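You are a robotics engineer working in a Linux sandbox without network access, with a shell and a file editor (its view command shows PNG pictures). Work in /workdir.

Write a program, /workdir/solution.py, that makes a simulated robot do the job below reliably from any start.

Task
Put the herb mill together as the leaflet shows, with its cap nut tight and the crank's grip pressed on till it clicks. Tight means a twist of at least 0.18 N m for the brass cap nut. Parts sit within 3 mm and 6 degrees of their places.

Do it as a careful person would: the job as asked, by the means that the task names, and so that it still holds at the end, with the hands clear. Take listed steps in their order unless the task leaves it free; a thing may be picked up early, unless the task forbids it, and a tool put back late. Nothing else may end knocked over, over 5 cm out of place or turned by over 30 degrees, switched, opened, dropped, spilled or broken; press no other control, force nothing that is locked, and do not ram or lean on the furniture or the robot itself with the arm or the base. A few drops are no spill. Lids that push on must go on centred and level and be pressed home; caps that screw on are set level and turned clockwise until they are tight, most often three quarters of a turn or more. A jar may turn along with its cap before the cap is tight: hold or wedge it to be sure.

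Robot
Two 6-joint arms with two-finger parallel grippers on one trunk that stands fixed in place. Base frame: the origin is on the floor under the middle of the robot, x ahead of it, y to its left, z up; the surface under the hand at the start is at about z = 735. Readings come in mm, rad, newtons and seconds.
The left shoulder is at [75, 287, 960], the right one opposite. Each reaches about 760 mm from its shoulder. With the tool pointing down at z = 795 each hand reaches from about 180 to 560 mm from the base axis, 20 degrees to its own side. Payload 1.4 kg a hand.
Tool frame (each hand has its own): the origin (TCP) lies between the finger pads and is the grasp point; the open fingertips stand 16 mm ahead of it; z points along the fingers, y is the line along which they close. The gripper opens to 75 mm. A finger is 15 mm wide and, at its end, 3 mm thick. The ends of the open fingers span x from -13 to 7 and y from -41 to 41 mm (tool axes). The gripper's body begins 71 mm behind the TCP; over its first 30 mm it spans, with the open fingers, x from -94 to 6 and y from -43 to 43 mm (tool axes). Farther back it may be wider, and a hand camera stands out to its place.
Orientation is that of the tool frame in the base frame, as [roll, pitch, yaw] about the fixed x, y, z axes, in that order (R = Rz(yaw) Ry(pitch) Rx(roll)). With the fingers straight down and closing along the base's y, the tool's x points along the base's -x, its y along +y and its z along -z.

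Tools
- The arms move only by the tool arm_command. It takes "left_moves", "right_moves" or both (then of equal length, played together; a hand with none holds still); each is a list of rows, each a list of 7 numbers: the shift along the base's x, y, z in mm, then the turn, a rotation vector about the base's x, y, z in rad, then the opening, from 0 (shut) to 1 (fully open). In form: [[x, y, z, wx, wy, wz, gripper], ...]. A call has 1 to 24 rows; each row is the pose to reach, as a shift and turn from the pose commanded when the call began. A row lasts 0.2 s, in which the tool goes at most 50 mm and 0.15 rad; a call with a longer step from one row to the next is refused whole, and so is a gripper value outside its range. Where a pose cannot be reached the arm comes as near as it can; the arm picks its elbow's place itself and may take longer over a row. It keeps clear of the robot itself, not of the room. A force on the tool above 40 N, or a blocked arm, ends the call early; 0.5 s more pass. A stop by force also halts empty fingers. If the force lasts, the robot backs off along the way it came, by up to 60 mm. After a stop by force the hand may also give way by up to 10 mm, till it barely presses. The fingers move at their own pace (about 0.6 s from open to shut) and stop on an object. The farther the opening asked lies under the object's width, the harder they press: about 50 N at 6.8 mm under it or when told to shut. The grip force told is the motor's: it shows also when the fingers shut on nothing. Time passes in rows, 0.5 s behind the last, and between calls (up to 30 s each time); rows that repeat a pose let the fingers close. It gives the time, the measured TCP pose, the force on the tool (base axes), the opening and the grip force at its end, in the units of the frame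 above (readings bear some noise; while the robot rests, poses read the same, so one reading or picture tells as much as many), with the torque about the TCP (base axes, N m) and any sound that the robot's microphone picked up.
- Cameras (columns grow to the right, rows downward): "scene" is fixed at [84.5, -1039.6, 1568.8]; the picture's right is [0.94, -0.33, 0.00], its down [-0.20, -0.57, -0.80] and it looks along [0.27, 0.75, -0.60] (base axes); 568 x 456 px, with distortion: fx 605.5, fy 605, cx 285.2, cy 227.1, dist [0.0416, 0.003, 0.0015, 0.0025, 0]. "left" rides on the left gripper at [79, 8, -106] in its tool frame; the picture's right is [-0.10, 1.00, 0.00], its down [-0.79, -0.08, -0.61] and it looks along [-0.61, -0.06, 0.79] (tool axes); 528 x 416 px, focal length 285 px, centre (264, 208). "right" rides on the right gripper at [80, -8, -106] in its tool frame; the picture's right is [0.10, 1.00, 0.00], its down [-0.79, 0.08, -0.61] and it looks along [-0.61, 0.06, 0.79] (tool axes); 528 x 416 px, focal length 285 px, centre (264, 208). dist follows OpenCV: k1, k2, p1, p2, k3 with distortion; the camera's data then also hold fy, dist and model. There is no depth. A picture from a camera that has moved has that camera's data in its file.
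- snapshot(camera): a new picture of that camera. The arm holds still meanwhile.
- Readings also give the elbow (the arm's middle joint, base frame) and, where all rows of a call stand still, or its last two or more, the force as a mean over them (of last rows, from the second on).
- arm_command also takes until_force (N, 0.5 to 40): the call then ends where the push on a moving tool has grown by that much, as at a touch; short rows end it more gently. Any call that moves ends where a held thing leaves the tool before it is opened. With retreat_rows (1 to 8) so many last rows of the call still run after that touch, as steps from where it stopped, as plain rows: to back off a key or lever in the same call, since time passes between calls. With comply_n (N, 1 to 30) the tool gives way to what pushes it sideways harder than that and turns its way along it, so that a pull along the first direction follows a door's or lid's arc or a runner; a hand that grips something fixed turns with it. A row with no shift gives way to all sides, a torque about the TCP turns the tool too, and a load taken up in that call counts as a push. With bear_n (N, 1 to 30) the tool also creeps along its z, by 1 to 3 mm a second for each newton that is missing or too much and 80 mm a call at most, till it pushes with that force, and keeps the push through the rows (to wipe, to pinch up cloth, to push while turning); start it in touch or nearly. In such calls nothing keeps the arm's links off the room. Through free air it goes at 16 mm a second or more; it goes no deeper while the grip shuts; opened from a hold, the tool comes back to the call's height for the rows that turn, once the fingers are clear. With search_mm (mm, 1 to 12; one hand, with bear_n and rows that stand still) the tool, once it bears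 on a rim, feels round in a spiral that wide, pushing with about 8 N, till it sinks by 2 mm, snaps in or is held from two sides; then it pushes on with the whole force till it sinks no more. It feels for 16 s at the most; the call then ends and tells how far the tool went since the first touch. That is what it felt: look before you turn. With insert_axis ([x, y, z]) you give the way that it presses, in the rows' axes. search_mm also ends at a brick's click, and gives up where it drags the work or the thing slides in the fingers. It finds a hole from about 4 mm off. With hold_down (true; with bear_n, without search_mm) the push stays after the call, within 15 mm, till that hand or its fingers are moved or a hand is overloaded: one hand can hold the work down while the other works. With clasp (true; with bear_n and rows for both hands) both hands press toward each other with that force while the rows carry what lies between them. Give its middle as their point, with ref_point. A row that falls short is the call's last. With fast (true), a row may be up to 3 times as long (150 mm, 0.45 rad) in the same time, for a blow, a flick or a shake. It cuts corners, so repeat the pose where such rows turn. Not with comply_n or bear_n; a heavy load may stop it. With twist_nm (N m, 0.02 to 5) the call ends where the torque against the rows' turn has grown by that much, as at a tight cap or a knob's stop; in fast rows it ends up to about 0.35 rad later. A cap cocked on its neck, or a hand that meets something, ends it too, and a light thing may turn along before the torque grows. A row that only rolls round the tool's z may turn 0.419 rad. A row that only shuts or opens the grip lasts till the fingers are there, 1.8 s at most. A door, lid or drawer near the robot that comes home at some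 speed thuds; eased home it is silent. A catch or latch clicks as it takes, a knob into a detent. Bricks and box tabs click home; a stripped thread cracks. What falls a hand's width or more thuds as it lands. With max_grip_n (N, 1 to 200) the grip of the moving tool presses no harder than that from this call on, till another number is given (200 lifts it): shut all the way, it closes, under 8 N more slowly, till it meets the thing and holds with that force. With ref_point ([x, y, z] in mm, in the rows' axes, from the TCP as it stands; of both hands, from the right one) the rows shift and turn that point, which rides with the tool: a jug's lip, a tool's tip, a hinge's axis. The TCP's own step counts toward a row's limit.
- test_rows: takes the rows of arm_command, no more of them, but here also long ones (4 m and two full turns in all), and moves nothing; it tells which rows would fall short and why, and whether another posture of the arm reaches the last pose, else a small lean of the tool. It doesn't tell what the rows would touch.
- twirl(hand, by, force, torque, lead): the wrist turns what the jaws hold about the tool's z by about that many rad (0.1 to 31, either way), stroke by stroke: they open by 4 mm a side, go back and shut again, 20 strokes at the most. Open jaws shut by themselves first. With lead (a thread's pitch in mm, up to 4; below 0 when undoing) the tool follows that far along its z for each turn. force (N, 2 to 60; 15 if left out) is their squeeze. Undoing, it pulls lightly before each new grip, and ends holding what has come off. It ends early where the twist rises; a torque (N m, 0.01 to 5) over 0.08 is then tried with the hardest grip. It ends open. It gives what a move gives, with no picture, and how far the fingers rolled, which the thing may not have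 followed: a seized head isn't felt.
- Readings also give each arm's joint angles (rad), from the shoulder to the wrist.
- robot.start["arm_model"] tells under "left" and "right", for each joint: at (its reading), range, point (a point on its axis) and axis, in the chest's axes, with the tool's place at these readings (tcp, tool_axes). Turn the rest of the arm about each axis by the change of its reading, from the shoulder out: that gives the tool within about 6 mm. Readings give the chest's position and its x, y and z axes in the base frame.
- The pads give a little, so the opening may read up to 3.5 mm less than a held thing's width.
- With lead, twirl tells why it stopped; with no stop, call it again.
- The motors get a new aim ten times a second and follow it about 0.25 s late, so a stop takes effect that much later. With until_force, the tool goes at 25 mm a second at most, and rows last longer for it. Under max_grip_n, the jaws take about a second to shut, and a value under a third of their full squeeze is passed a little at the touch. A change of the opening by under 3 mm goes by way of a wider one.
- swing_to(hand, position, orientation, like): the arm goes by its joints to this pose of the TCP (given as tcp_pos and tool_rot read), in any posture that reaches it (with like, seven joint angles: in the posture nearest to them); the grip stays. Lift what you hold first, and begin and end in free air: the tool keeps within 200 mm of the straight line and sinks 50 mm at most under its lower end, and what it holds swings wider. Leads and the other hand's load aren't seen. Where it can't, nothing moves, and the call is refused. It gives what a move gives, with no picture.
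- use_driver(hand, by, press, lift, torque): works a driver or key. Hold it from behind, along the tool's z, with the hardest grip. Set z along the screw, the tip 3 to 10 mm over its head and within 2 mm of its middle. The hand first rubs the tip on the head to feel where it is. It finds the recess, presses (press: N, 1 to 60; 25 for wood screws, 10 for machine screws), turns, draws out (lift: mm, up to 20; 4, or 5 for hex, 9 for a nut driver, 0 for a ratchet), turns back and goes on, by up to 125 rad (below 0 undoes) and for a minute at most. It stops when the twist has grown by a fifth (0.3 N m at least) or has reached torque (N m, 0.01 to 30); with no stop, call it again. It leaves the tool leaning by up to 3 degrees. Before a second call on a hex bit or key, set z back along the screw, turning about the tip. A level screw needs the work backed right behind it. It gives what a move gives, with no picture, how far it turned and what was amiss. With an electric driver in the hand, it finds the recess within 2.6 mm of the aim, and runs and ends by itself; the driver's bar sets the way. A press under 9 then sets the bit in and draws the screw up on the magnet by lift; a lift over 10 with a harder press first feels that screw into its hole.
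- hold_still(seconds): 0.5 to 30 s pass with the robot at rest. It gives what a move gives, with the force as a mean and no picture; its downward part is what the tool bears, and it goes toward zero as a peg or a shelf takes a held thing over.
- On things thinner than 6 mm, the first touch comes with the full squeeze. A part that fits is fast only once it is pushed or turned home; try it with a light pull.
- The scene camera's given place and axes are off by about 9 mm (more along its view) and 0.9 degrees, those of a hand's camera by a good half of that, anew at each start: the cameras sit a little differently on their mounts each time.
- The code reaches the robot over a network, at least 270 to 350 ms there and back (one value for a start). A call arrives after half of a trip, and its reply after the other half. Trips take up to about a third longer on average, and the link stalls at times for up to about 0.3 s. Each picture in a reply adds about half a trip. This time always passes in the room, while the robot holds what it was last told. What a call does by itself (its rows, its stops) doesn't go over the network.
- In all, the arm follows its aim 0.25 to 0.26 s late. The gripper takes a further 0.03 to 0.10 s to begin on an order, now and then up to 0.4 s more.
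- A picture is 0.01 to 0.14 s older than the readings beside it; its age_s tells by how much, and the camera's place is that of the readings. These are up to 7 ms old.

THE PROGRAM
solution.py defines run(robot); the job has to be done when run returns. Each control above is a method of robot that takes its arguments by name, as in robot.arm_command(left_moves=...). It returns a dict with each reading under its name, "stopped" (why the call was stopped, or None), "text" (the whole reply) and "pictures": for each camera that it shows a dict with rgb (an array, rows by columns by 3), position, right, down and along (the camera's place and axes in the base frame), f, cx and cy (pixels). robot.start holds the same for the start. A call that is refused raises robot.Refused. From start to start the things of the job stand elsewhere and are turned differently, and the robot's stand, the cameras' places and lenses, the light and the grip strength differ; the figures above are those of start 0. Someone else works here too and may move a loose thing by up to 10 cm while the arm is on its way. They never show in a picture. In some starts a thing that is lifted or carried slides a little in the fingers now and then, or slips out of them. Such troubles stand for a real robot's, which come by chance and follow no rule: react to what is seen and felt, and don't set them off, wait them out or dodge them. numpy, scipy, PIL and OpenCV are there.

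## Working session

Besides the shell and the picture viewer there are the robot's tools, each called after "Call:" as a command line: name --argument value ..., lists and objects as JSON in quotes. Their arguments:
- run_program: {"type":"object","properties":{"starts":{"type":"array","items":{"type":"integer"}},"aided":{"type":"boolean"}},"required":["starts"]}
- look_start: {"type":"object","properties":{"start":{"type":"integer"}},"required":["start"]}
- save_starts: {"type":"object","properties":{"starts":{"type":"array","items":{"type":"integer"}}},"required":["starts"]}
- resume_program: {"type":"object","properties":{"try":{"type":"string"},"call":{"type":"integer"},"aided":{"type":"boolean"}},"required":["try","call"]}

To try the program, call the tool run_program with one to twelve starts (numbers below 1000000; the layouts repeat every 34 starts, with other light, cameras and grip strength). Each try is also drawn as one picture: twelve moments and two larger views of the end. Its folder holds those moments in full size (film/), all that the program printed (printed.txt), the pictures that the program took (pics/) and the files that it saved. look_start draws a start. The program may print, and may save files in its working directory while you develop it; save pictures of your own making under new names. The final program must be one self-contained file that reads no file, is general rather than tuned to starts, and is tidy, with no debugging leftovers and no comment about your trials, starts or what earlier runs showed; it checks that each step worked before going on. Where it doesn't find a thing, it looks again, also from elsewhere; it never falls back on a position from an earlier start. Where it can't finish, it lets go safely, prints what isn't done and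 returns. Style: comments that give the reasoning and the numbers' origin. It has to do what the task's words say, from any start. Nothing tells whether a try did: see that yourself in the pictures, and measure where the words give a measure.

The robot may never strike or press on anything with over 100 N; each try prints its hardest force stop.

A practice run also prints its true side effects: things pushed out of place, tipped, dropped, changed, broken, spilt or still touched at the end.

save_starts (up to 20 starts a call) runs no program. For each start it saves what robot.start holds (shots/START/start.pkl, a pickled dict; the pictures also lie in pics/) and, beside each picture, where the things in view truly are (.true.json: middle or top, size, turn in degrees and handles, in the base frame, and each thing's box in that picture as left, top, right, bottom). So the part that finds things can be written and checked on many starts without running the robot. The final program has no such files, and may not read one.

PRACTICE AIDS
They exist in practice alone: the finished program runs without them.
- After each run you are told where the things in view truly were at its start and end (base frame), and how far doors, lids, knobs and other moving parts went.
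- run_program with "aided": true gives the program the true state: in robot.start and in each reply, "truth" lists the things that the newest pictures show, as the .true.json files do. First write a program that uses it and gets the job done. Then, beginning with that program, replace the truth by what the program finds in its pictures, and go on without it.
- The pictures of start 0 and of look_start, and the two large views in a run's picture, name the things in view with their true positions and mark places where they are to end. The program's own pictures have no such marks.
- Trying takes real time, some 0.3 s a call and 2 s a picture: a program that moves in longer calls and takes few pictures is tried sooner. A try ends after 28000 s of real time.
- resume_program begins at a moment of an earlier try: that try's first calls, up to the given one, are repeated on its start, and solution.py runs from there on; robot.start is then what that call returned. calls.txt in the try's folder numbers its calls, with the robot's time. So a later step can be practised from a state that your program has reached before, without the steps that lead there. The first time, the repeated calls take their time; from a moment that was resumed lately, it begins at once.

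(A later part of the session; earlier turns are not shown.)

```bash
cd /workdir && cat src/i_hands.py src/d_parts.py
```

```text
# ---------------------------------------------------------------------------
# Handling: looking, picking and setting down.
# ---------------------------------------------------------------------------

def lever(source, to):
    """Turns a nudge about one pose's origin into the same nudge about another's."""
    out = np.eye(6)
    out[:3, 3:] = np.cross(to[:3, 3] - source[:3, 3], np.eye(3))
    return out


def hold_known(arm, doubt):
    """A held part can slide along the pads by `doubt` mm and swivel about the line between them,
    but hardly move otherwise."""
    axes = np.kron(np.eye(2), arm.tool[:3, :3].T) @ lever(arm.tool @ arm.hold, arm.tool @ pose(PADS))
    return axes.T @ np.diag(np.r_[doubt, 0.5, doubt, np.radians([1, 1.5 * doubt, 1 + doubt])] ** -2.0) @ axes


def loosen(fit, part):
    """Half hidden by the fingers, a part's distance and tilt come out wrong by up to 3 mm and 2
    degrees, and alike each time. This doubt is added to the fit's own."""
    middle = fit.pose @ pose(part.middle)
    sight = unit(middle[:3, 3] - fit.view.eye)
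    doubt = np.linalg.inv(spread(0.1, 0.1, 2, 2))
    doubt[:3, :3] += 3 ** 2 * np.outer(sight, sight)
    share = np.linalg.inv(np.eye(6) + fit.weight @ lever(middle, fit.pose) @ doubt @ lever(middle, fit.pose).T)
    fit.weight, fit.pull = share @ fit.weight, share @ fit.pull
    return fit


class Hands(Scout):
    def __init__(self, robot):
        super().__init__(robot)
        self.shunned = {}       # per part, further costs of the holds that have been tried

    def relocate(self, arm, part, reach, doubt):
        """Measures a loose part anew, from where the hand is. Its height is known best from
        the ground it lies on, and so is its tilt where that ground is flat."""
        thing, view = self.things[part], self.look(arm)
        flat = self.room.is_flat(part, thing.pose) and self.room.height(part, thing.pose) < 12
        expected = self.room.rested(part, thing.pose) if flat else pose(thing.pose[:3, 3] * [1, 1, 0] + thing.guess[2, 3] * UP, thing.guess[:3, :3])
        known = spread(max(doubt, 4), 2.5, 0.7 if flat else 6, 8 if len(part.spins) < 24 or tilt_of(expected) > 60 else 0.5)
        fit = self.match(view, part, thing.pose, known, reach, np.linspace(-doubt, doubt, 5), expected=expected)
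        if fit.share < 0.45:
            raise Trouble(f"the {part.name} is not where it was")
        thing.pose = fit.pose

    def in_hand(self, arm, first=False):
        """Measures how the part sits between the fingers. Later pictures would only repeat the
        first one's errors, so they count only where the outline fits clearly better elsewhere."""
        view, part = self.look(arm), arm.held
        T, known = view.tool @ arm.anchor, hold_known(arm, 0.8)
        slid = self.match(view, part, T, hold_known(arm, 5), 14, beside=self.mounted)
        fit = self.match(view, part, T, known, beside=self.mounted)
        if slid.share > max(0.6, fit.share + 0.15):
            say("SLID", gap(slid.pose, T) * D6, fit.share, slid.share, true_miss(part))
            fit, known, first = slid, hold_known(arm, 5), True
        if first and fit.share > 0.5:
            loosen(fit, part)
            T = nudged(T, np.linalg.solve(fit.weight + known, fit.weight @ gap(fit.pose, T) + fit.pull))
            arm.hold = arm.anchor = nudged(np.eye(4), gap(inv(view.tool) @ T, np.eye(4)))
        self.things[part].pose = arm.tool @ arm.hold
        return fit

    def take(self, part, hop):
        """Takes hold of a part. Gives False if the plan no longer suits its pose."""
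        arm, thing = hop.arm, self.things[part]
        self.park(self.other(arm))
        arm.grip, planned = 1.0, thing.pose @ hop.grasp
        self.go(arm, inverse(arm.base, planned @ at(z=-70)))
        self.relocate(arm, part, 40, 12)
        tool = thing.pose @ hop.grasp
        say("found off by", gap(tool, planned) * D6)
        off, above = gap(tool, planned), shifted(tool, overlap(part, thing.pose) * way_out(tool))
        if norm(off[:2]) > 14 or norm(off[3:]) > np.radians(12) or arm.slack(inverse(arm.base, np.array([tool, above]))).min() < 0:
            return False
        arm.grip = open_for(hop.grip) / 75
        arm.line(above)
        self.relocate(arm, part, 12, 2)
        tool = thing.pose @ hop.grasp
        arm.poise(tool, PADS, 8)
        self.relocate(arm, part, 8, 1)
        arm.touch_down(thing.pose @ hop.grasp, PADS)
        self.relocate(arm, part, 8, 1)
        off = gap(thing.pose @ hop.grasp, arm.tool) * D6
        arm.set_grip(0, max_grip_n=200)
        if not hop.grip.width - 5 < arm.opening < hop.grip.width + 3:
            raise Trouble(f"the fingers missed the {part.name}")
        # The fingers bring the part to their middle.
        hold = inv(arm.tool) @ thing.pose
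        arm.held, arm.width, arm.load, arm.clicked = part, arm.opening, part.weight, False
        arm.hold = arm.anchor = shifted(hold, -apply(hold @ hop.grasp, PADS) * [0, 1, 0])
        say("took", off, arm.opening)
        return True

    def lift(self, arm):
        arm.line(shifted(arm.tool, (25 + arm.load) * UP), 6 if arm.load else 10, free=not arm.load)
        before = arm.hold
        fit = self.in_hand(arm, first=True)
        say("lifted", fit.share, gap(arm.hold, before) * D6)

    def let_go(self, arm, rise):
        part = arm.held
        self.things[part].pose = arm.tool @ arm.hold
        arm.load = 0.0
        arm.ease()
        arm.set_grip(min(75, arm.opening + 12))
        arm.held = None
        arm.line(shifted(arm.tool, rise * way_out(arm.tool)), 10, free=False)

    def set_down(self, arm, T):
        part = arm.held
        self.go(arm, inverse(arm.base, shifted(T, (25 + part.weight) * UP) @ inv(arm.hold)))
        self.in_hand(arm)
        arm.line(shifted(T, (12 + part.weight) * UP) @ inv(arm.hold), 6)
        arm.line(shifted(T, -7 * UP) @ inv(arm.hold), 3, free=False)
        self.let_go(arm, overlap(part, T))
        self.things[part] = Thing(part, self.room.rested(part, self.things[part].pose))

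    def put_aside(self, arm):
        """Sets the held part down on the handiest free place, tilted if the hand can't get there otherwise."""
        part = arm.held
        stops = np.array([T @ spin for T in stops_for(self.room, part) for spin in part.spins[::2]]).reshape(-1, 4, 4)
        for tilt in part.rights * np.array([0, -0.5, 0.5, -1, 1]) if len(stops) else ():
            poses = stops @ inv(arm.hold) @ pose(PADS) @ turned(1, tilt) @ pose(-PADS) @ arm.hold
            poses[:, 2, 3] += apply(stops, part.shape.cloud)[..., 2].min(1) - apply(poses, part.shape.cloud)[..., 2].min(1)
            tools, kept = poses @ inv(arm.hold), self.things.pop(part)
            cost = pose_costs(self.room, arm, [tools, shifted(tools, 35 * UP)], min(75, arm.opening + 12))
            self.things[part] = kept
            if np.isfinite(cost.min()):
                return self.set_down(arm, poses[(cost + norm(gap(tools, arm.tool)[:, 3:])).argmin()])
        raise Trouble(f"there is no free place for the {part.name}")

    def move(self, part, goals):
        self.set_down(*self.fetch(part, goals, overlap(part), spare=False))

    def make_room(self, part):
        """Moves the loose neighbour that keeps the hands from a part, if there is one."""
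        def best_hold():
            return hold_costs(self.room, part, T, overlap(part, T), True, self.mounted)[..., lifts(part)].min()
        T, middle = self.things[part].pose, self.things[part].middle
        if np.isfinite(best_hold()):
            return
        costs = {}
        for other in PARTS:
            if other not in (part, *self.mounted) and norm(self.things[other].middle - middle) < 220:
                kept = self.things.pop(other)
                costs[other], self.things[other] = best_hold() + norm(kept.middle - middle) / 50, kept
        if np.isfinite(min(costs.values(), default=np.inf)):
            other = min(costs, key=costs.get)
            say("== make room", other.name)
            self.room.reserved.append(T)
            stops = stops_for(self.room, other)
            self.room.reserved.pop()
            self.move(other, stops)

    def fetch(self, part, goals, rise, allowed=True, spare=True):
        """Takes a part in a hold that suits one of the goal poses, setting it down on the way
        as often as that needs. Gives the arm and that pose."""
        for _ in range(8):
            self.find(part)
            if spare:
                self.make_room(part)
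            shun = self.shunned.setdefault(part, np.zeros((2, len(part.spins), len(part.grips))))
            hop = plan_hop(self.room, part, goals, rise, self.mounted, allowed, np.where(lifts(part), shun, np.inf))
            # Should this hold fail, the next try will be from another side.
            holds = part.spins[:, None] @ np.array([grip.tool for grip in part.grips])
            shun[self.arms.index(hop.arm)] += 1.5 * np.exp(-norm(gap(holds, hop.grasp)[..., 3:]) ** 2 / 0.3)
            say("==", part.name, hop.arm.hand, "lean", hop.grip.lean, "final", hop.final, hop.cost, hop.to[:3, 3])
            if not self.take(part, hop):
                continue
            self.lift(hop.arm)
            shun[:] = 0
            off = gap(hop.arm.hold @ hop.grasp @ pose(PADS), pose(PADS))
            if hop.final and norm(off[:3]) < 4 and norm(off[3:]) < np.radians(6):
                return hop.arm, hop.to
            self.put_aside(hop.arm) if hop.final else self.set_down(hop.arm, hop.to)
        raise Trouble(f"the {part.name} does not sit well in the fingers")


# ---------------------------------------------------------------------------
# The things of the job. Sizes were measured in the hand cameras. Each frame has z = 0 at
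# the thing's underside, as it sits in the mill.
# ---------------------------------------------------------------------------

TABLE, BOARD_TOP = 735.0, 744.0
# The board (its long side along y), its peg and its two rails: x and y from and to, and height.
BOARD_BLOCKS = [(-150, 150, -400, 400, 9), (-35, -19, 305, 321, 21), (-90, -54, -249, -237, 21), (-90, -54, -307, -295, 21)]
STAND = np.array([(-200, -452, 0), (162, 452, 862)])       # the robot's own platform, corner to corner
PIN = 70.0      # from the crank's hole to its pin
PADS = np.array([0.0, 0.0, 9.0])        # the middle of the finger pads, in the tool frame


def mill_shape():
    """The opening for the catch box faces -y; the collar's notches lie on the x axis."""
    shape = Shape(2.0).box(-69.4, 69.4, -69.4, 69.4, 3, 8.6).box(-68, 68, -68, 68, 0, 10.2, False)
    shape.box(-49.6, 49.6, 40, 50, 10, 50, False).lines((-49.6, 50, 10.2), (49.6, 50, 10.2))
    shape.box(-54, 54, -50, 54, 50, 57.6)
    shape.lathe([(28.3, 57.6), (34.85, 57.6), (34.85, 73.6), (28.3, 73.6)], [1], [1])
    shape.lathe([(0, 57.6), (4.1, 57.6), (4.1, 80.6), (2.9, 83.6), (0, 83.6)], [3], [1, 2])
    for s in (-1, 1):
        shape.box(s * 28.8, s * 49.6, -49.5, 50, 10, 50, False)
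        shape.lines((s * 28.8, -49.5, 50), (s * 28.8, -49.5, 10.2), (s * 49.6, -49.5, 10.2), (s * 49.6, 50, 10.2),
                    (s * 49.6, 50, 50)).lines((s * 49.6, -49.5, 10.2), (s * 49.6, -49.5, 50))
        shape.circle(28.3, 73.6, arc=(s * 90 - 77.5, s * 90 + 77.5)).circle(34.85, 73.6, arc=(s * 90 - 80, s * 90 + 80))
        for y in (-6.1, 6.1):
            shape.lines((s * 27.6, y, 73.6), (s * 34.3, y, 73.6))
    return shape


def ring_shape():
    shape = Shape(1).lathe([(22.35, 0), (27.8, 0), (27.8, 28.1), (26.3, 30.4), (22.35, 30.4)], [1, 3, 4], [1, 2])
    return shape.box(26.8, 34.3, -3.45, 3.45, 7.2, 13.1).box(-34.3, -26.8, -3.45, 3.45, 7.2, 13.1)


def cone_shape():
    profile = [(0, 0), (17.6, 0), (8, 22.2), (6, 22.2), (6, 90), (2.7, 90), (2.7, 97), (2.7, 109.5), (1.8, 111), (0, 111)]
    return Shape(1).lathe(profile, [1, 2, 4, 8], [1, 3, 6]).box(-4, 4, -4, 4, 90, 97, False)


def crank_shape():
    """The square hole is at the origin, the pin on the x axis."""
    half = [(-12, -9.5), (-9.5, -11.9), (12, -11.9), (PIN, -8.4), (PIN + 5, -7), (PIN + 8.4, -2.6)]
    shape = Shape(1).prism(half + [(x, -y) for x, y in half[::-1]], 0, 7).loop(rectangle(-4.3, 4.3, -4.3, 4.3), 7)
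    return shape.lathe([(0, 7), (4, 7), (4, 23.4), (2.3, 25.4), (0, 25.4)], [1, 3], [1, 2], at(PIN))


def box_shape():
    """The front plate's back is at y = 0, the knob toward -y."""
    shape = Shape().box(-33.7, 33.7, -6.1, 0, 0.6, 38.8).box(-27.4, 27.4, 0, 82.2, 0, 3, False)
    for wall in ((-27.4, -23.9, 0, 82.2), (23.9, 27.4, 0, 82.2), (-27.4, 27.4, 78.7, 82.2), (-27.4, 27.4, 0, 3.5)):
        shape.box(*wall, 0, 36.1, False)
    for z in (0, 36.1):
        shape.lines((-27.4, 0, z), (-27.4, 82.2, z), (27.4, 82.2, z), (27.4, 0, z))
    for x in (-27.4, 27.4):
        shape.lines((x, 82.2, 0), (x, 82.2, 36.1))
    shape.loop(rectangle(-23.9, 23.9, 3.5, 78.7), 36.1).loop(rectangle(-23.9, 23.9, 3.5, 78.7), 3)
    return shape.lathe([(0, 0), (4.7, 0), (4.7, 8), (8, 11), (8, 19), (0, 19)], [4], [1, 2, 3], at(0, -6.1, 20) @ turned(0, 90))


def board_shape():
    shape = Shape(6.0)
    for block in BOARD_BLOCKS:
        shape.box(*block[:4], 0, block[4], block is BOARD_BLOCKS[0])
    return shape


def grips(tips, width, leans, yaws=(0,), x=0.0, y=0.0, seats=True, cost=0.0):
    """Ways to hold a part: the tool's pose in the part's frame, the width between the fingers
    and the lean. The pads, 9 mm ahead of the TCP, meet over (x, y); the fingertips end at `tips`.
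    seats: the part can be put into the mill in this hold; cost: how much less sure it is. Leans
    beyond the usual ones are for a part that lies on its side; only the tall cone is seated in them."""
    found = []
    for yaw, lean in itertools.product(yaws, leans):
        sin, cos = np.sin(np.radians(lean)), np.cos(np.radians(lean))
        height = tips + 7.3 * cos + max(5.1 * sin, -8.5 * sin)
        found.append(SimpleNamespace(tool=tool_at((x, y, height), yaw, lean) @ pose(-PADS), width=width, lean=lean,
                                     seats=seats and (lean in LEANS or tips > 30), cost=cost + abs(lean) / 20))
    return found


class Part:
    def __init__(self, name, shape, spin=360, ways=(), seat=0.0, weight=0.0, rights=20):
        """spin: the turn about z after which it is the same to the hand; seat: its height in
        the mill; weight: in N, where the arm feels it; rights: the tilt from which it surely
        falls back on its foot, two thirds of that at which its weight stands over the foot's rim."""
        self.name, self.shape, self.grips, self.seat, self.weight, self.rights = name, shape, ways, seat, weight, rights
        self.spins = turned(2, np.arange(0, 360, spin))
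        self.middle, self.radius = shape.middle, shape.radius

    @cached_property
    def body(self):
        """Points all through it."""
        grid = lattice(*np.linspace(*self.shape.bounds, 30).T)
        return grid[self.shape.distance(grid) < 0]

    @cached_property
    def balance(self):
        return self.body.mean(0)

    @cached_property
    def tipping(self):
        """The cost of setting it down from one grip with the hand placed as for another, so that it tilts."""
        pads = np.array([grip.tool for grip in self.grips]) @ pose(PADS)
        off = gap(inv(pads)[:, None] @ pads, np.eye(4))
        tilt = np.degrees(np.abs(off[..., 4]))
        return np.where((norm(off[..., :3]) < 8) & (norm(off[..., 3::2]) < 0.01) & (tilt < self.rights + 1), tilt / 6, np.inf)

    @cached_property
    def skin(self):
        """Points about 3 mm apart all over its convex hull."""
        points = [row for a, b, c in self.shape.cloud[ConvexHull(self.shape.cloud).simplices]
                  for left, right in span([a, a], [b, c], 4) for row in span(left, right, 3)]
        return thinned(np.array(points), 2)


ROUND, LEANS, ALL_LEANS = 15, range(-30, 51, 10), range(-120, 131, 10)
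BOARD = Part("work board", board_shape())
FACE = np.array([(x, y, z) for x, z in ((-96, 0), (96, 265)) for y in (-210, 210)], float)     # the leaflet leans back
LEAFLET = Part("leaflet", Shape().convex(np.vstack([FACE, FACE[2:] * [1, 1, 0]])))
MILL = Part("mill body", mill_shape(), 360, grips(67, 8.2, LEANS, range(0, 360, 15)), weight=10, rights=0)
SCREEN = Part("brass screen", Shape(1).lathe(
    [(4.55, 0), (27.2, 0), (27.2, 2.7), (24.1, 2.7), (24.1, 1), (8.8, 1), (8.8, 14), (4.55, 14)], [1, 2, 3, 6, 7], [5]),
    ROUND, grips(4.5, 17.6, LEANS), 57.8)
RING = Part("ring burr", ring_shape(), 180, grips(16.5, 55.6, ALL_LEANS, range(0, 180, 15)), 60.8, rights=30)
CONE = Part("cone burr", cone_shape(), ROUND, grips(34, 12, ALL_LEANS), 71.6)
HOPPER = Part("red hopper", Shape().lathe(
    [(28.6, 0), (31.6, 0), (31.6, 14.2), (46.8, 37.7), (46.8, 51.2), (44.35, 51.2), (44.35, 40), (22.15, 14.2),
     (28.6, 14.2)], [1, 4, 5, 7], [1, 2, 3]), ROUND, grips(41, 2.5, LEANS, (-90, 90), x=45.6), 78.2)
LID = Part("hopper lid", Shape().lathe(
    [(6.3, 0), (41.7, 0), (41.7, 5), (47.4, 6), (47.4, 8.4), (12.65, 12.6), (12.65, 25), (6.3, 25)], [4, 5, 6, 7], [5]),
    ROUND, grips(15, 25.3, LEANS), 122.5)
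SPACER = Part("white spacer", Shape(1).lathe([(6.55, 0), (11, 0), (11, 14), (6.55, 14)], [1, 2, 3], [1]),
              ROUND, grips(3.5, 22, ALL_LEANS), 147.6, rights=30)
# Held by its pin, the crank may swing down unless the fingers close along its length.
CRANK = Part("crank", crank_shape(), 360, grips(0.5, 24, LEANS, (0, 180), x=6, cost=0.5)
             + grips(0.5, 22, LEANS, (0, 180), x=28, seats=False)
             + grips(10, 8, range(-50, 51, 10), (60, 90, 120, 240, 270, 300), x=PIN, seats=False, cost=3.5)
             + grips(10, 8, LEANS, (0, 30, 150, 180, 210, 330), x=PIN, seats=False, cost=7), 161.6)
NUT = Part("brass cap nut", Shape(1).lathe(
    [(0, 0), (8.9, 0), (8.9, 3.6), (13.2, 3.6), (13.2, 13.5), (12.6, 14), (9, 16.9), (4.5, 18.8), (0, 19.6)], [1, 3, 5], [3, 5, 6]),
    ROUND, grips(3.5, 26.4, ALL_LEANS), 170.8, rights=30)
GRIP = Part("crank grip", Shape(1).lathe(
    [(0, 0), (8.1, 0), (13.3, 13), (13.8, 24.5), (11.7, 31.3), (5.7, 35.2), (0, 35.2)], [1, 4], [1, 2, 3, 4]),
    ROUND, grips(13, 27, ALL_LEANS), 168.6, rights=16)
BOX = Part("catch box", box_shape(), 360, grips(21, 54.8, (30, 40, 50), [90], y=22) + grips(18, 54.8, LEANS, (-90, 90), y=30, seats=False)
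           + grips(27, 9.6, range(-30, 31, 10), (0, 180), y=-1.3, seats=False)
           + [grip for yaw, x in ((0, 9), (180, -9)) for grip in grips(27, 9.6, (40, 50, 60), [yaw], x, -1.3, False)], 10.2)
PARTS = [SCREEN, RING, CONE, HOPPER, LID, SPACER, CRANK, NUT, GRIP, BOX]
```

```bash
cd /workdir && cat src/g_room.py src/g_sight.py
```

```text
# ---------------------------------------------------------------------------
# The room: what stands where, and how the arms get past it.
# ---------------------------------------------------------------------------

@cache
def hand_spheres(opening):
    """Spheres (x, y, z, radius) in the tool frame that cover a hand. The fingertips are bare
    points; farther back the radius adds room for what isn't known exactly."""
    spheres = []
    for piece, step, radius in zip(finger_pieces(opening), (5, 7, 12) * 2, (0, 2, 5) * 2):
        for a, b in ((0, 2), (1, 3)):
            for left, right in span(piece[[a, b]], piece[[a + 4, b + 4]], step * 1.4):
                spheres += [(*point, radius) for point in span(left, right, step)]
    spheres += [(x, y, -78, 14) for x in span(-88, 0, 15) for y in span(-40, 40, 15)]
    spheres += [(-44, 0, z, 52) for z in (-115, -145)] + [(*point, 16) for point in span((0, 0, -115), (80, 0, -115), 20)]
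    return np.array(spheres + [(86, 0, -112, 30)])


def arm_spheres(arm, joints, opening=None, load=None):
    """Centres and radii of spheres that cover an arm, its hand and a load (points in the tool frame)."""
    shoulder, elbow, forearm, wrist, tool = links(arm.base, joints)
    hand = hand_spheres(round(arm.opening if opening is None else opening))
    if load is not None:
        hand = np.vstack([hand, np.c_[load, np.zeros(len(load))]])
    centres = [apply(shoulder, span((0, 0, 130), (0, 0, UPPER_ARM), 70)), apply(elbow, span((-60, 0, 0), (-60, 0, 245), 50)),
               apply(wrist, [(0, 0, 0), (-60, 0, 0)]), apply(tool, hand[:, :3])]
    return np.concatenate(centres, -2), np.r_[np.full(11, 50.0), hand[:, 3]]


def load_of(arm):
    """Points all over the held part, in the tool frame. Under a heavy one the arm sags unevenly."""
    if arm.held:
        points = thinned(arm.held.skin, arm.held.radius / 5)
        return apply(arm.hold, np.vstack([points, points - arm.load * UP]) if arm.load else points)


class Room:
    def __init__(self, arms):
        self.arms, self.things = arms, {}
        self.reserved = []      # where the mill is to stand

    def ground(self, points):
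        """The height of the table or board under points."""
        if BOARD not in self.things:
            return np.full(points.shape[:-1], BOARD_TOP)
        back = inv(self.things[BOARD].pose)
        x, y = (points @ back[k, :3] + back[k, 3] for k in (0, 1))
        return TABLE + reduce(np.maximum, (height * ((x > x0) & (x < x1) & (y > y0) & (y < y1)) for x0, x1, y0, y1, height in BOARD_BLOCKS))

    def rested(self, part, T):
        """The pose in which a part comes to rest when it is let down from T: it tips for as
        long as its weight sinks."""
        centre, turn = apply(T, part.balance), T[:3, :3]
        ways = np.vstack([np.zeros(3), turned(2, np.arange(0, 360, 30))[:, :3, 0]])
        for step in np.radians([3, 1, 0.3]):
            for _ in range(40):
                turns = rodrigues(step * ways) @ turn
                skin = centre + (part.skin - part.balance) @ np.swapaxes(turns, 1, 2)
                skin = skin[:, skin[0, :, 2] < skin[0, :, 2].min() + 28]       # nothing higher can touch
                lift = (self.ground(skin) - skin[..., 2]).max(1)
                best = (lift + 0.05 * step * ways.any(1)).argmin()
                turn = turns[best]
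                if not best:
                    break
        return pose(centre + lift[best] * UP, turn) @ pose(-part.balance)

    def height(self, part, T):
        """How far a part is above the ground."""
        skin = apply(T, part.skin)
        return (skin[:, 2] - self.ground(skin)).min()

    def is_flat(self, part, T):
        """Is the ground level under a part and 4 mm around it?"""
        skin = apply(T, part.skin)[:, None] + 4 * turned(2, [0, 90, 180, 270])[:, :3, 0]
        return np.ptp(self.ground(skin)) < 1

    def distance(self, points, parts, reach):
        """From points to the nearest of these parts, or `reach` if that is less."""
        flat = points.reshape(-1, 3)
        nearest = np.full(len(flat), float(reach))
        for part in parts:
            local = apply(inv(self.things[part].pose), flat)
            near = ((local > part.shape.bounds[0] - reach) & (local < part.shape.bounds[1] + reach)).all(1)
            if near.any():
                nearest[near] = np.minimum(nearest[near], part.shape.distance(local[near]))
        return nearest.reshape(points.shape[:-1])

    def fixed_distance(self, points):
        """From points to the robot's stand and arm columns, and to the wall on its left."""
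        x, y, z = np.moveaxis(points, -1, 0)
        stand = norm(points - np.clip(points, *STAND))
        column = norm(np.stack([x - 60, np.abs(y) - 300, np.maximum(z - 950, 0)], -1)) - 50
        wall = (self.things[BOARD].pose[1, 3] + 595 if BOARD in self.things else 470) - y
        return np.minimum(np.minimum(stand, column), wall)

    def clearance(self, arm, joints, opening=None, load=None, snug=(), skip=(), other=None):
        """The least room around an arm, for each of a stack of joint angles. Toward the ground and
        the `snug` parts, whose places the camera will tell exactly, each mm counts as 4."""
        centres, radii = arm_spheres(arm, joints, opening, load)
        parts = [part for part in self.things if part not in skip]
        exact = np.minimum(centres[..., 2] - TABLE, self.distance(centres, [p for p in parts if p in snug or p is BOARD], 80))
        rough = np.minimum(self.fixed_distance(centres), self.distance(centres, [p for p in parts if p not in snug and p is not BOARD], 80))
        room = np.minimum(4 * (exact - radii), rough - radii - 2).min(-1)
        partner = self.arms[arm is self.arms[0]]
        others = arm_spheres(partner, partner.joints if other is None else other, load=load_of(partner))
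        return np.minimum(room, apart((centres, radii), others))

    def route(self, arm, start, goal, skip=()):
        """Joint angles that lead to the goal: straight there, or else first up, then over, then down.
        If that won't do either, the hand also leaves and arrives along its fingers."""
        ends, best = np.array([start, goal]), (-np.inf, None)
        low, high = sorted(forward(arm.base, ends)[:, 2, 3])
        wanted = min(15, self.clearance(arm, ends, load=load_of(arm), skip=skip).min() - 1)
        for back, level in itertools.product((0, 30), [0, min(low + 35, high), *(high + np.array([0, 20, 45, 75, 110, 150, 200]))]):
            tracks = []
            for end in ends:
                behind = inverse(arm.base, forward(arm.base, end) @ at(z=-back))
                track = [end, behind] if back and arm.slack(behind) > 0.02 else [end]
                rises = span(0, max(0, level - forward(arm.base, track[-1])[2, 3]), 30)[1:]
                tracks.append(track + [raised(arm, track[-1], rise) for rise in rises])
            knots = np.array(tracks[0] + tracks[1][::-1])
            if np.isnan(knots).any():
                continue
            path = np.vstack([span(a, b, 0.04) for a, b in zip(knots, knots[1:])])
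            room = self.clearance(arm, path, load=load_of(arm), skip=skip)
            tips = forward(arm.base, path)[:, :3, 3]
            aside = np.minimum(norm(tips[:, :2] - tips[0, :2]), norm(tips[:, :2] - tips[-1, :2]))
            if (room - np.minimum(15, wanted + aside / 3)).min() >= 0:
                return knots[1:]
            best = max(best, (room.min(), knots[1:]), key=lambda found: found[0])
        if best[0] < min(0, wanted):
            raise Trouble("there is no free way for the arm")
        return best[1]


def apart(first, second):
    """The room between one arm's spheres, in any number of postures, and the other's, less 8 mm.
    Of the small spheres every eighth will do."""
    (a, ra), (b, rb) = [(centres[..., few, :], radii[few]) for centres, radii in (first, second)
                        for few in [(radii > 15) | (np.arange(len(radii)) % 8 == 0)]]
    rooms = [(cdist(some, b) - rb).min(1) - ra for some in a.reshape(-1, *a.shape[-2:])]
    return np.reshape(rooms, a.shape[:-1]).min(-1) - 8


def raised(arm, joints, rise):
    """Joint angles for the tool that much higher; where it can't, it leans outward."""
    T = shifted(forward(arm.base, joints), rise * UP)
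    side = np.cross(unit((T[:3, 3] - arm.base) * [1, 1, 0]), UP)
    leans = np.radians(np.arange(0, 61, 4))[:, None]
    found = inverse(arm.base, nudged(T, np.c_[0 * leans * side, leans * side]))
    good = (arm.slack(found) > min(0.05, arm.slack(joints) - 0.01)) & (np.abs(found - joints).max(1) < 1.5)
    return found[good.argmax()] if good.any() else np.full(6, np.nan)


# ---------------------------------------------------------------------------
# Finding things. The board comes first: its wood is the measure for all colours, and its
# outline gives a first calibration.
# ---------------------------------------------------------------------------

def wood_of(views):
    """The board's tint in a camera's pictures. The board always lies right in front of the robot."""
    middle = lattice(span(360, 450, 6), span(-250, 250, 6), [BOARD_TOP])
    return np.median(np.vstack([view.sample(view.tints, middle)[0] for view in views]), 0)


def alike(tints, colour, width):
    """From 1 where a tint is within the widths of a colour, to 0 at twice that."""
    off = (tints - np.float32(colour)) / np.float32(width)
    return np.clip(2 - np.sqrt(np.einsum("...i,...i", off, off)), 0, 1)


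def find_board(arms, views):
    masks = []
    for view in views:
        masks.append(copy.copy(view))
        wood = alike(view.tints, view.arm.wood, (0.1, 0.13, 0.7))
        masks[-1].image = cv2.GaussianBlur(np.dstack([wood * 60] * 3), (0, 0), 1)
    ground = lattice(span(150, 750, 10), span(-600, 600, 10), [BOARD_TOP])
    votes = np.zeros(len(ground))
    for mask in masks:
        wood, shown = mask.sample(mask.image[..., 0], ground)
        votes[shown] += wood - 25
    tries = at(*lattice(span(280, 530, 10), span(-170, 170, 10), [TABLE], (-5, 0, 5)).T)
    T = max(tries, key=lambda T: votes[(np.abs(apply(inv(T), ground)[:, :2]) < (150, 400)).all(1)].sum())
    board = Thing(BOARD, T, spread(50, 0.3, 0.05, 10))
    top = Shape(6.0).convex(np.eye(4, 3)).loop(rectangle(*BOARD_BLOCKS[0][:4]), BOARD_TOP - TABLE)
    for reaches in ((30, 24, 18, 12, 9, 6, 4, 3), (14, 9, 6, 4, 3, 2), (6, 4, 3, 2)):
        board.sightings = []
        for mask in masks:
            mask.update()
            fit = mask.fit(top, board.pose, spread(30, 15, 3, 3), reaches)
            if fit.share > 0.4:
                board.saw(fit)
        if len(board.sightings) < 3:
            raise Trouble("the work board is not to be seen")
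        adjust(arms, [board])
    for view in views:
        view.update()
    return board


def table_of(views, board):
    behind = apply(board.pose, lattice(span(165, 220, 6), span(-380, 380, 10), [0]))
    return np.median(np.vstack([view.sample(view.tints, behind)[0] for view in views]), 0)


# Tints of the materials less that of the board's wood, and how much they vary, as the cameras show them.
RED, BRASS = ((1.0, 0.05, -1.3), (0.45, 0.3, 1.3)), ((0.15, -1.0, -0.6), (0.2, 0.45, 1.1))
BROWN, BEECH = ((0.23, -0.1, -1.0), (0.15, 0.27, 0.8)), ((0.14, -0.22, -0.2), (0.08, 0.14, 0.7))
STEEL, BLACK = ((-0.12, 0.14, -0.8), (0.1, 0.13, 0.6)), ((-0.17, 0.25, -1.1), (0.15, 0.2, 0.8))
WHITE = ((-0.14, 0.23, 0.4), (0.07, 0.1, 0.5))
# Large and striking things first: where one of them is, no smaller one can be.
COLOURS = {HOPPER: [RED], MILL: [BROWN, BLACK], LID: [BROWN, STEEL], BOX: [BROWN], SCREEN: [BRASS], CRANK: [BLACK, STEEL],
           RING: [STEEL], CONE: [STEEL, BLACK], NUT: [BRASS], SPACER: [WHITE], GRIP: [BEECH]}


def likeness(view, colours):
    """Per pixel, how much it looks like one of these materials and not like the table."""
    like = np.max([alike(view.tints, view.arm.wood + colour, width) for colour, width in colours], 0)
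    return like * (1 - alike(view.tints, view.arm.table, (0.035, 0.04, 0.3)))


def find_leaflet(views, board):
    """It stands behind the board, and is moved till it covers most of the white in the pictures."""
    masks = [likeness(view, [WHITE]) - 0.3 for view in views]
    face = np.vstack([span(left, right, 25) for left, right in span(FACE[:2], FACE[2:], 35)])
    T = board.pose @ at(360)
    for size in (4, 2, 2, 1, 1):
        tries = T @ at(*(size * lattice((-8, 0, 8), (-25, 0, 25), [0], (-2, 0, 2))).T)
        votes = np.zeros((len(tries), len(face)))
        for view, mask in zip(views, masks):
            white, shown = view.sample(mask, apply(tries, face).reshape(-1, 3))
            votes.ravel()[shown] += white
        T = tries[votes.sum(1).argmax()]
    return Thing(LEAFLET, T @ at(-15))      # its foot is the dimmest part, and comes out short by that


@cache
def rests_of(part):
    """The ways in which a part can lie on level ground, upright first, with its weight over the origin."""
    found = []
    for turn in [np.eye(4), *turned(1, [90, 180, 270]), *turned(0, [90, 270])][:3 if len(part.spins) > 2 else 6]:
        T = Room([]).rested(part, turn)
        if all(((part.spins @ inv(T))[:, :3, 2] @ other[2, :3]).max() < 0.9 for other in found):
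            found.append(shifted(T, -apply(T, part.balance) * [1, 1, 0] - BOARD_TOP * UP))
    heights = [apply(T, part.balance)[2] for T in found]
    return [T for T, height in zip(found, heights) if T is found[0] or height < min(heights) + 20]


def likely_spots(room, masks, part, centre, reach):
    """Places on the ground where all the pictures show a part's colours, the likeliest first."""
    board = room.things[BOARD].pose[:2, 3]
    axes = span(*np.clip(centre[0] + np.array([-reach, reach]), board[0] - 190, 780), 4), \
        span(*np.clip(centre[1] + np.array([-reach, reach]), board[1] - 560, board[1] + 560), 4)
    spots = lattice(*axes, [0])
    spots[:, 2] = room.ground(spots)
    total, seen = np.zeros((2, len(spots)))
    for view, mask in masks.items():
        # Grey parts have the colour of shadows, but more edges.
        mask = np.pad(mask * view.busy if part in (CRANK, RING, CONE) else mask, 1, constant_values=-1)
        for corners in [apply(T, shape.cloud) for shape, T in view.blockers] + [apply(view.tool, piece) for piece in view.pieces]:
            outline = cv2.convexHull(np.clip(view.project(corners) + 1, -2000, 2000).astype(np.int32))
            cv2.fillConvexPoly(cv2.polylines(mask, [outline], True, -1, 5), outline, -1)
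        col, row = np.clip(view.project(spots + min(part.balance[2], 15) * UP) + 1, 0, np.array(mask.shape[::-1]) - 1).astype(int).T
        over_stand = view.eye[0] + (spots[:, 0] - view.eye[0]) * (view.eye[2] - STAND[1, 2]) / (view.eye[2] - TABLE) > STAND[1, 0] + 3
        shown = over_stand & (mask[row, col] >= 0)
        total += shown * mask[row, col]
        seen += shown
    # A part differs from what is around it; a shadow or a wall doesn't.
    near, wide = (cv2.GaussianBlur((total / (seen + 0.7)).reshape(len(axes[0]), -1), (0, 0), part.radius / cells).ravel()
                  for cells in (16, 4))
    score = (near - wide) * (room.distance(spots + 5 * UP, [LEAFLET], 50) > 40)
    for _ in range(16):
        best = spots[score.argmax()]
        if score.max() > 0.03:
            yield best
        score[norm(spots - best) < 0.6 * part.radius + 20] = 0


def clearest(views, points, count):
    """The pictures that show most of these points, and from nearest."""
    worth = np.array([view.shows(points).mean() ** 2 / norm(view.eye - points.mean(0)) for view in views])
    return [views[k] for k in np.argsort(-worth)[:count] if worth[k] > worth.max() / 6]


def rating(views, masks, part, T):
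    """How well a part's outline and colours agree with the pictures, and its surroundings don't.
    The part itself gets 0.4 to 0.9, other things up to 0.35."""
    body, total, seen = part.body[::len(part.body) // 100], 0.0, 0.0
    for view in views[:4]:
        match, slid = view.slide(part.shape, T, 4)
        fit = view.fit(part.shape, slid, spread(5, 3, 5, 5), (3, 2, 1.5, 1.5))
        like, shown = view.sample(masks[view], apply(fit.pose, body))
        cloud = apply(fit.pose, part.shape.cloud)
        rim = cloud[cv2.convexHull(view.project(cloud).astype(np.float32), returnPoints=False)[:, 0]]
        halo = np.vstack([span(a, b, 8) + 7 * unit(np.cross(b - a, a - view.eye)) for a, b in zip(rim, np.roll(rim, -1, 0))])
        around = view.sample(masks[view], halo)[0]
        total += shown.mean() * match * fit.share * (1 + like.sum() / max(1, len(like))) * (1 - around.sum() / (2 * len(around) + 10))
        seen += shown.mean()
    return total / (seen + 0.4)


def combined(views, part, T, known):
    """The pose that suits the fits in all pictures best. Each camera's place is open by 2 mm."""
    fits = [fit for fit in (view.seek(part.shape, T, known, 6) for view in views) if fit.share > 0.5]
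    weights = [np.linalg.inv(np.linalg.inv(fit.weight + known / 100) + np.linalg.inv(spread(2, 2, 1, 1))) for fit in fits]
    pull = sum((weight @ gap(fit.pose, T) for weight, fit in zip(weights, fits)), np.zeros(6))
    return nudged(T, np.linalg.solve(sum(weights) + known / 4, pull)), fits


def best_yaw(fits, part):
    """The turn that a nearly symmetric part lacks: it is told by the few edges that differ."""
    turns = turned(2, np.arange(0, 360, 90) if part is MILL else np.arange(0, 180, 5))
    votes = np.zeros(len(turns))
    for fit, (k, turn) in itertools.product(fits, enumerate(turns)):
        view, T = fit.view, fit.pose @ turn
        points, normals = view.outline(part.shape, T)
        if part is RING:
            points, normals = (rows[norm(points[:, :2]) > 29] for rows in (points, normals))
        if len(points):
            offset, clear = view.edges(view.project(apply(T, points)), view.across(T, normals), 1.5)
            votes[k] += (clear * (np.abs(offset) < 1) - 0.25).sum() / norm(view.eye - T[:3, 3]) ** 2
    return turns[votes.argmax()]


def guesses(room, views, part, turns, spot):
    """A few poses near a spot in which a part's outline fits two pictures best."""
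    slides, tried = [], []
    # Beside a step of the ground, a small part may lean on it.
    ways = turned(2, np.arange(0, 360, 30))[:, :3, 0]
    uphill = room.ground(spot + 18 * ways) @ ways
    propped = part.radius < 25 and norm(uphill) > 1
    if propped:
        turns = np.vstack([turns, pose(turn=rodrigues(np.radians([[15], [30], [45]]) * unit(np.cross(uphill, UP)))) @ turns[0]])
    for view in views:
        size = part.radius * view.focal / norm(view.eye - spot)       # in pixels
        factor = 4 if size > 130 else 2 if size > 65 else 1
        small = view.shrunk(factor) if factor > 1 else view
        slides += [(*small.slide(part.shape, shifted(turn, spot), int(6 + 0.35 * size / factor)), small) for turn in turns]
    for _, T, view in sorted(slides, key=lambda slide: -slide[0]):
        if len(tried) < 4 + 3 * propped and all(norm(gap(T, other) / [8, 8, 30, 0.4, 0.4, 0.4]) > 1 - propped / 2 for other in tried):
            tried.append(T)
            sight = view.eye - apply(T, part.balance)
            T = shifted(T, -sight * room.height(part, T) / sight[2])
            yield view.seek(part.shape, T if propped else room.rested(part, T), spread(8, 2, 6, 8), 8).pose


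def search(room, views, part, fallen, reach=1000):
    """Finds a part in pictures, where it was last seen or within `reach` of there. Gives its rating
    and pose. A `fallen` part may lie on any side."""
    for view in views:
        view.blockers = [(other.shape, thing.pose) for other, thing in room.things.items() if other not in (part, BOARD)]
    masks = {view: likeness(view, COLOURS[part]) for view in views}
    # A step of yaw moves the outline by about 7 mm.
    turns = np.vstack([turned(2, np.arange(0, 360, 360 if len(part.spins) > 1 and abs(rest[2, 2]) > 0.9 else 400 / part.radius)) @ rest
                       for rest in rests_of(part)[:None if fallen else 1]])
    found, last = [(0.0, None, None)], room.things.get(part)
    if last and (good := clearest(views, apply(last.pose, part.body[::len(part.body) // 20]), 5)):
        T = good[0].seek(part.shape, last.pose, spread(8, 2, 3, 8), 20).pose
        found.append((rating(good, masks, part, T) - 0.05 * max(0, abs(room.height(part, T)) - 5), T, good))
    for spot in likely_spots(room, masks, part, last.middle if last else (0, 0), reach):
        if max(each[0] for each in found) > 0.5 and (len(found) > 2 or part is MILL):
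            break
        good = clearest(views, spot + 0.6 * part.radius * lattice((-1, 0, 1), (-1, 0, 1), (0.1, 0.7)), 5)
        # A pose that sinks into the ground or hovers is wrong, however well its outline fits.
        found += [(rating(good, masks, part, T) - 0.03 * (tilt_of(T) > 55) - 0.05 * max(0, abs(room.height(part, T)) - 5), T, good)
                  for T in guesses(room, good[:2], part, turns, spot)]
    score, T, good = max(found, key=lambda each: each[0])
    if good:
        T, fits = combined(good, part, T, spread(5, 2, 6, 6))
        if part is SPACER and tilt_of(T) > 135:      # both its ends are alike
            T = T @ pose(part.middle) @ turned(0, 180) @ pose(-part.middle)
        if part in (MILL, RING):
            T = T @ best_yaw(fits, part)
    return score, T
```

```bash
cd /workdir && cat src/c_arm.py
```

```text
# ---------------------------------------------------------------------------
# The arms. Lengths and ranges are those of the arm model, with both arms' angles
# counted the same way round and the fifth from its middle.
# ---------------------------------------------------------------------------

BASES = {"left": np.array([60.0, 300.0, 0.0]), "right": np.array([60.0, -300.0, 0.0])}
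SHOULDER, UPPER_ARM, FOREARM, WRIST = (20.0, 960.0), 264.0, (-60.0, 245.0), 74.0
WRIST_TO_TCP = np.array([44.0, 0.0, 166.25])
JOINT_LOW = np.array([-2.58, -1.536, 0.035, -1.536, -1.536, -2.059])
JOINT_HIGH = np.array([2.58, 2.059, 3.054, 1.536, 1.536, 2.059])
DRAG = np.array([7, 16, 10, 8, 7, 8]) / 1000    # rad by which friction makes a joint trail its aim
STIFFNESS = np.array([80, 55, 55, 10, 10, 10]) * 1000      # N mm a radian, from each joint's lag under a load
PLAY = 0.0027      # rad to either side, in the first joint, which gravity doesn't hold against its gear
USUAL_ERRORS = np.radians([0, 0, -0.4, 0.4, 0, 0, 0, 0.45, 0.6, 2.0, 0, 0])      # see true_joints


def links(base, joints):
    """The frames at the shoulder, the elbow, the forearm's end, the wrist and the TCP."""
    a = np.moveaxis(np.degrees(joints), -1, 0)
    shoulder = pose(base) @ turned(2, a[0]) @ at(SHOULDER[0], 0, SHOULDER[1]) @ turned(1, a[1])
    elbow = shoulder @ at(z=UPPER_ARM) @ turned(1, a[2])
    forearm = elbow @ at(FOREARM[0], 0, FOREARM[1]) @ turned(1, a[3])
    wrist = forearm @ at(z=WRIST) @ turned(0, a[4]) @ turned(2, a[5])
    return shoulder, elbow, forearm, wrist, wrist @ pose(WRIST_TO_TCP)


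def forward(base, joints):
    return links(base, joints)[-1]


def inverse(base, T):
    """The joint angles for a tool pose, with the elbow up; NaN where it is out of reach."""
    wrist = apply(T, -WRIST_TO_TCP) - base
    swivel = np.arctan2(wrist[..., 1], wrist[..., 0])
    M = turned(2, -np.degrees(swivel)) @ T
    pitch = np.arctan2(M[..., 0, 2], M[..., 2, 2])
    out = norm(wrist[..., :2]) - SHOULDER[0] - WRIST * np.sin(pitch)
    up = wrist[..., 2] - SHOULDER[1] - WRIST * np.cos(pitch)
    length = np.hypot(*FOREARM)
    cos = (out ** 2 + up ** 2 - UPPER_ARM ** 2 - length ** 2) / (2 * UPPER_ARM * length)
    bend = np.arccos(np.where(np.abs(cos) <= 1, cos, np.nan))
    shoulder = np.arctan2(out, up) - np.arctan2(length * np.sin(bend), UPPER_ARM + length * np.cos(bend))
    elbow = bend - np.arctan2(*FOREARM)
    return np.stack([swivel, shoulder, elbow, wrap(pitch - shoulder - elbow, 2 * np.pi),
                     np.arcsin(np.clip(-M[..., 1, 2], -1, 1)), np.arctan2(M[..., 1, 0], M[..., 1, 1])], -1)


def levers(motor):
    """How far the hand stands out from each joint that bears its weight, per 400 mm."""
    upper, fore, hand = np.moveaxis(np.cumsum(motor[..., 1:4], -1), -1, 0)
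    third = (WRIST + 50 * np.cos(motor[..., 4])) * np.sin(hand)
    second = third + FOREARM[0] * np.cos(fore) + FOREARM[1] * np.sin(fore)
    return np.stack([0 * hand, second + UPPER_ARM * np.sin(upper), second, third, 0 * hand, 0 * hand], -1) / 400


def true_joints(motor, errors):
    """errors: each joint's offset from its motor's reading, then its sag under load."""
    return motor + errors[..., :6] + errors[..., 6:12] * levers(motor)


class Trouble(Exception):
    """A step did not work out."""


class Slip(Trouble):
    """The held part has left the fingers."""


class Arm:
    """One arm. It is steered in true poses and joint angles; `errors` and `mount`, which the
    cameras measure, link these to what the motors read."""

    def __init__(self, robot, hand):
        self.robot, self.hand, self.base = robot, hand, BASES[hand]
        self.errors = USUAL_ERRORS
        self.drag = np.array([-DRAG, DRAG])     # per joint, when it runs backward and forward
        self.doubt = np.tile([[1.0, 0.5], [0.5, 1.0]], (6, 1, 1)) * 0.008 ** 2      # the drag's covariance
        self.grip, self.held, self.hold = 1.0, None, None       # hold: the held part's pose in the tool frame
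        self.anchor = None      # the hold as the hand's own camera gave it
        self.width = 0.0        # the opening at which the part was taken
        self.clicked = False    # has a catch been heard since then?
        self.load, self.borne = 0.0, np.zeros(6)        # N that the aims allow for, and their lead for it
        self.adrift = True      # rows count from the last command; is that unknown?
        self.swivel = 0.0       # the first joint's angle behind its play
        self.read(robot.start)
        self.aim = self.motor.copy()
        picture = robot.start["pictures"][hand]
        axes = np.c_[picture["right"], picture["down"], picture["along"]]
        camera = pose(picture["position"], Rotation.from_matrix(axes).as_matrix())
        self.mount = self.mount_seen = inv(self.reading) @ camera

    def read(self, reply):
        self.reply = reply
        turn = Rotation.from_euler("xyz", reply[self.hand + "_tool_rot"]).as_matrix()
        self.reading = pose(reply[self.hand + "_tcp_pos"], turn)
        self.motor = inverse(self.base, self.reading)
        self.motor[0] = self.swivel = np.clip(self.swivel, self.motor[0] - PLAY, self.motor[0] + PLAY)
        self.opening = reply[self.hand + "_opening"]
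        self.force = np.array(reply[self.hand + "_force"])
        self.clicked |= any(sound in str(reply.get("heard")) for sound in ("snap", "click"))
        return reply

    @property
    def joints(self):
        return true_joints(self.motor, self.errors)

    @property
    def tool(self):
        return forward(self.base, self.joints)

    def motor_for(self, joints):
        motor = joints
        for _ in range(3):
            motor = motor + joints - true_joints(motor, self.errors)
        return motor

    def slack(self, joints):
        """How far, in rad, the nearest joint is from its end, or the elbow from straight."""
        motor = self.motor_for(joints)
        low = np.maximum(JOINT_LOW, [-9, -9, 0.55, -9, -1.3, -9])
        high = np.minimum(JOINT_HIGH, [9, 9, 2.75, 9, 1.3, 9])
        return np.nan_to_num(np.minimum(motor - low, high - motor).min(-1), nan=-1)

    def bearing(self, motor):
        """How far the aims must lead for the soft joints to bear the load."""
        heights = forward(self.base, motor + 1e-5 * np.eye(7, 6))[:, 2, 3]
        return self.load * (heights[:6] - heights[6]) / 1e-5 / STIFFNESS

    def send(self, aims, **options):
        """Plays motor aims, one a row, or more rows where a step is too long for one. A call that
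        is stopped ends the play."""
        aims = np.vstack([self.aim, np.clip(aims, JOINT_LOW, JOINT_HIGH)])
        steps = gap(forward(self.base, aims[1:]), forward(self.base, aims[:-1]))
        counts = np.maximum(norm(steps[:, :3]) / 49, norm(steps[:, 3:]) / 0.147).astype(int) + 1
        aims = np.vstack([aims[:0]] + [np.linspace(a, b, count + 1)[1:] for a, b, count in zip(aims, aims[1:], counts)])
        for first in range(0, len(aims), 20):
            part = aims[first:first + 20]
            rows = gap(forward(self.base, part), forward(self.base, self.aim))
            rows = np.c_[rows, np.full(len(rows), self.grip)].tolist()
            try:
                self.read(self.robot.arm_command(**{self.hand + "_moves": rows}, **options))
            except self.robot.Refused as refusal:
                raise Trouble(f"a move was refused: {refusal}") from None
            self.aim = part[-1]
            halted = self.reply["stopped"] or any("out of reach" in key for key in self.reply)
            if halted:
                self.aim, self.adrift = self.motor.copy(), True
            if self.held and not self.grip and (self.opening < self.width / 2 or "left the tool" in str(halted)):
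                raise Slip(f"the {self.held.name} slipped out of the fingers")
            if halted:
                return False
        return True

    def follow(self, path, pace=30.0, free=True, **options):
        """Runs through true joint angles at up to `pace` mm a row, easing in and out. The aim
        leads each moving joint by its drag; a joint with nothing to do is left to its friction."""
        knots = np.vstack([self.motor, self.motor_for(np.atleast_2d(path))])
        idle = np.abs(knots - self.motor).max(0) < 0.002
        knots[:, idle] = self.motor[idle]
        fine = np.vstack([np.linspace(a, b, 8, endpoint=False) for a, b in zip(knots, knots[1:])] + [knots[-1]])
        tools = forward(self.base, fine)
        steps = gap(tools[1:], tools[:-1])
        length = np.r_[0, np.cumsum(np.maximum(norm(steps[:, :3]), 330 * norm(steps[:, 3:])) + 1e-6)]
        count = int(length[-1] / pace) + 4
        speeds = np.minimum(np.minimum(np.arange(1, count + 1) / 2, np.arange(count, 0, -1) ** 2 / 12), 1)
        marks = np.cumsum(speeds) / speeds.sum() * length[-1]
        motors = np.stack([np.interp(marks, length, column) for column in fine.T], -1)
        aims, lead, pivot, way = [], self.aim - self.motor, self.motor.copy(), np.zeros(6)
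        rest = (lead - self.borne + self.drag.mean(0)) / 2
        for motor in motors:
            moving = np.abs(motor - pivot) > 0.001
            way = np.where(moving, np.sign(motor - pivot), way)
            pivot = np.where(moving, motor, pivot)
            self.borne = self.bearing(motor)
            wanted = np.where(way == 0, rest, self.drag[(way > 0) * 1, np.arange(6)]) + self.borne
            lead = lead + np.clip(wanted - lead, -0.015, 0.015)
            aims.append(motor + lead)
        aims += list(motors[-1] + span(lead, wanted + 1e-6, 0.03)[1:])
        start = self.motor
        if way[0]:
            self.swivel = motors[:, 0].min() if way[0] > 0 else motors[:, 0].max()
        done = self.send(np.array(aims), **options)
        # The drag changes with the posture, mostly alike for both ways (a Kalman filter).
        self.doubt += np.array([[1, 0.85], [0.85, 1]]) * (0.001 ** 2 + (0.012 * np.ptp(knots[:, 1:4], axis=0).max()) ** 2)
        for joint in np.nonzero((way != 0) & (np.abs(self.motor - start) > 0.0005))[0] if done and free else ():
            doubt, side = self.doubt[joint], int(way[joint] > 0)
            gain = doubt[side] / (doubt[side, side] + (0.0015 if pace < 5 else 0.003) ** 2)
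            self.drag[:, joint] += gain * np.clip(motors[-1] - self.motor, -0.03, 0.03)[joint]
            doubt -= np.outer(gain, doubt[side])
        # An idle joint that crept was led too far that way.
        crept = np.where((way == 0) & (np.abs(self.motor - start) > 0.002), self.motor - start, 0)
        self.drag -= 0.7 * np.clip(crept, -0.02, 0.02) * (done and free)
        if done and free and np.abs(crept).max() > 0.006:
            say("crept", self.hand, crept * 1000)
        return done

    def line(self, target, pace=15.0, **options):
        """Takes the tool straight to a pose."""
        tool = self.tool
        path = inverse(self.base, nudged(tool, np.linspace(0, 1, 7)[1:, None] * gap(target, tool)))
        if np.isnan(path).any():
            raise Trouble("a pose is out of reach")
        return self.follow(path, pace, **options)

    # Small moves of all joints together stray by millimetres, as each sticks and slips. For fine
    # work the two wrist joints aim, and then the shoulder alone lowers the hand, on a known arc.

    def steered(self, point, target, free=(1, 3, 4)):
        """The joint angles at which a point in the tool frame is at a target, and how many mm
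        a radian of each joint moves that point."""
        joints = self.joints
        for _ in range(4):
            here = apply(forward(self.base, joints), point)
            slopes = (apply(forward(self.base, joints + 1e-5 * np.eye(6)), point) - here) / 1e-5
            joints[list(free)] += np.linalg.solve(slopes[list(free), -len(free):].T, (target - here)[-len(free):])
        return joints, norm(slopes)

    def take_aim(self, point, target, within=0.3):
        """Sets the wrist so that the shoulder's arc leads a point to its target. Friction repeats
        itself when a joint comes from the same side, so each try takes a run-up."""
        for tries in range(9):
            joints, rates = self.steered(point, target)
            change = (joints - self.joints) * [0, 0, 0, 1, 1, 0]
            change[np.abs(change) * rates < within * (1 + tries / 8)] = 0
            if not change.any():
                return
            goal = self.joints + change
            self.follow([goal - np.where((change == 0) | (change > 0.008), change, 0.008), goal], 1.5)

    def dip(self, point, height, pace=1.5, **options):
        """Lowers or raises a point to a height by the shoulder alone."""
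        return self.follow(self.steered(point, height * UP, (1,))[0], pace, **options)

    def poise(self, target, point, rise):
        """Goes to where the shoulder's arc toward a tool pose begins, `rise` above it."""
        joints = inverse(self.base, target)
        reach = norm((apply(target, point) - self.base)[:2]) - SHOULDER[0]
        self.line(forward(self.base, joints - [0, rise / reach, 0, 0, 0, 0]), 5)

    def touch_down(self, target, point, within=0.9):
        """Ends the arc at a tool pose in free air; if the shoulder stops short or long, once more."""
        goal = apply(target, point)
        for tries in range(4):
            if tries:
                self.dip(point, goal[2] + 7)
            self.take_aim(point, goal, within / 2)
            self.dip(point, goal[2])
            if norm(apply(self.tool, point) - goal) < 1.5 * within:
                break
            within *= 1.3

    def ease(self):
        """Stops pressing on whatever the tool touches."""
        self.borne = self.bearing(self.motor)
        return self.send(span(self.aim, self.motor + self.drag.mean(0) + self.borne + 1e-6, 0.02)[1:])

    def set_grip(self, opening, **options):
        self.grip = float(np.clip(opening / 75, 0, 1))
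        return self.send(np.array([self.aim] * 2), **options)

    def resync(self):
        """Rows count from the last command, which is unknown at first and after a stop.
        A swing to where the tool is makes it known."""
        T = self.reading
        self.aim = inverse(self.base, T)
        with suppress(self.robot.Refused):      # too near the other arm: it is tried again before the next long move
            self.read(self.robot.swing_to(hand=self.hand, position=T[:3, 3].tolist(),
                                          orientation=Rotation.from_matrix(T[:3, :3]).as_euler("xyz").tolist(),
                                          like=list(self.reply[self.hand + "_joint angles"])))
            self.adrift = False


def tool_at(place, yaw=0.0, pitch=0.0, roll=0.0):
    """A tool pose: fingers down, the camera looking along `yaw`, then leaning by `pitch` so
    that the fingers point that way too, and by `roll` to the side."""
    return pose(place) @ turned(2, yaw) @ turned(0, roll) @ turned(1, 180 - np.asarray(pitch))
```

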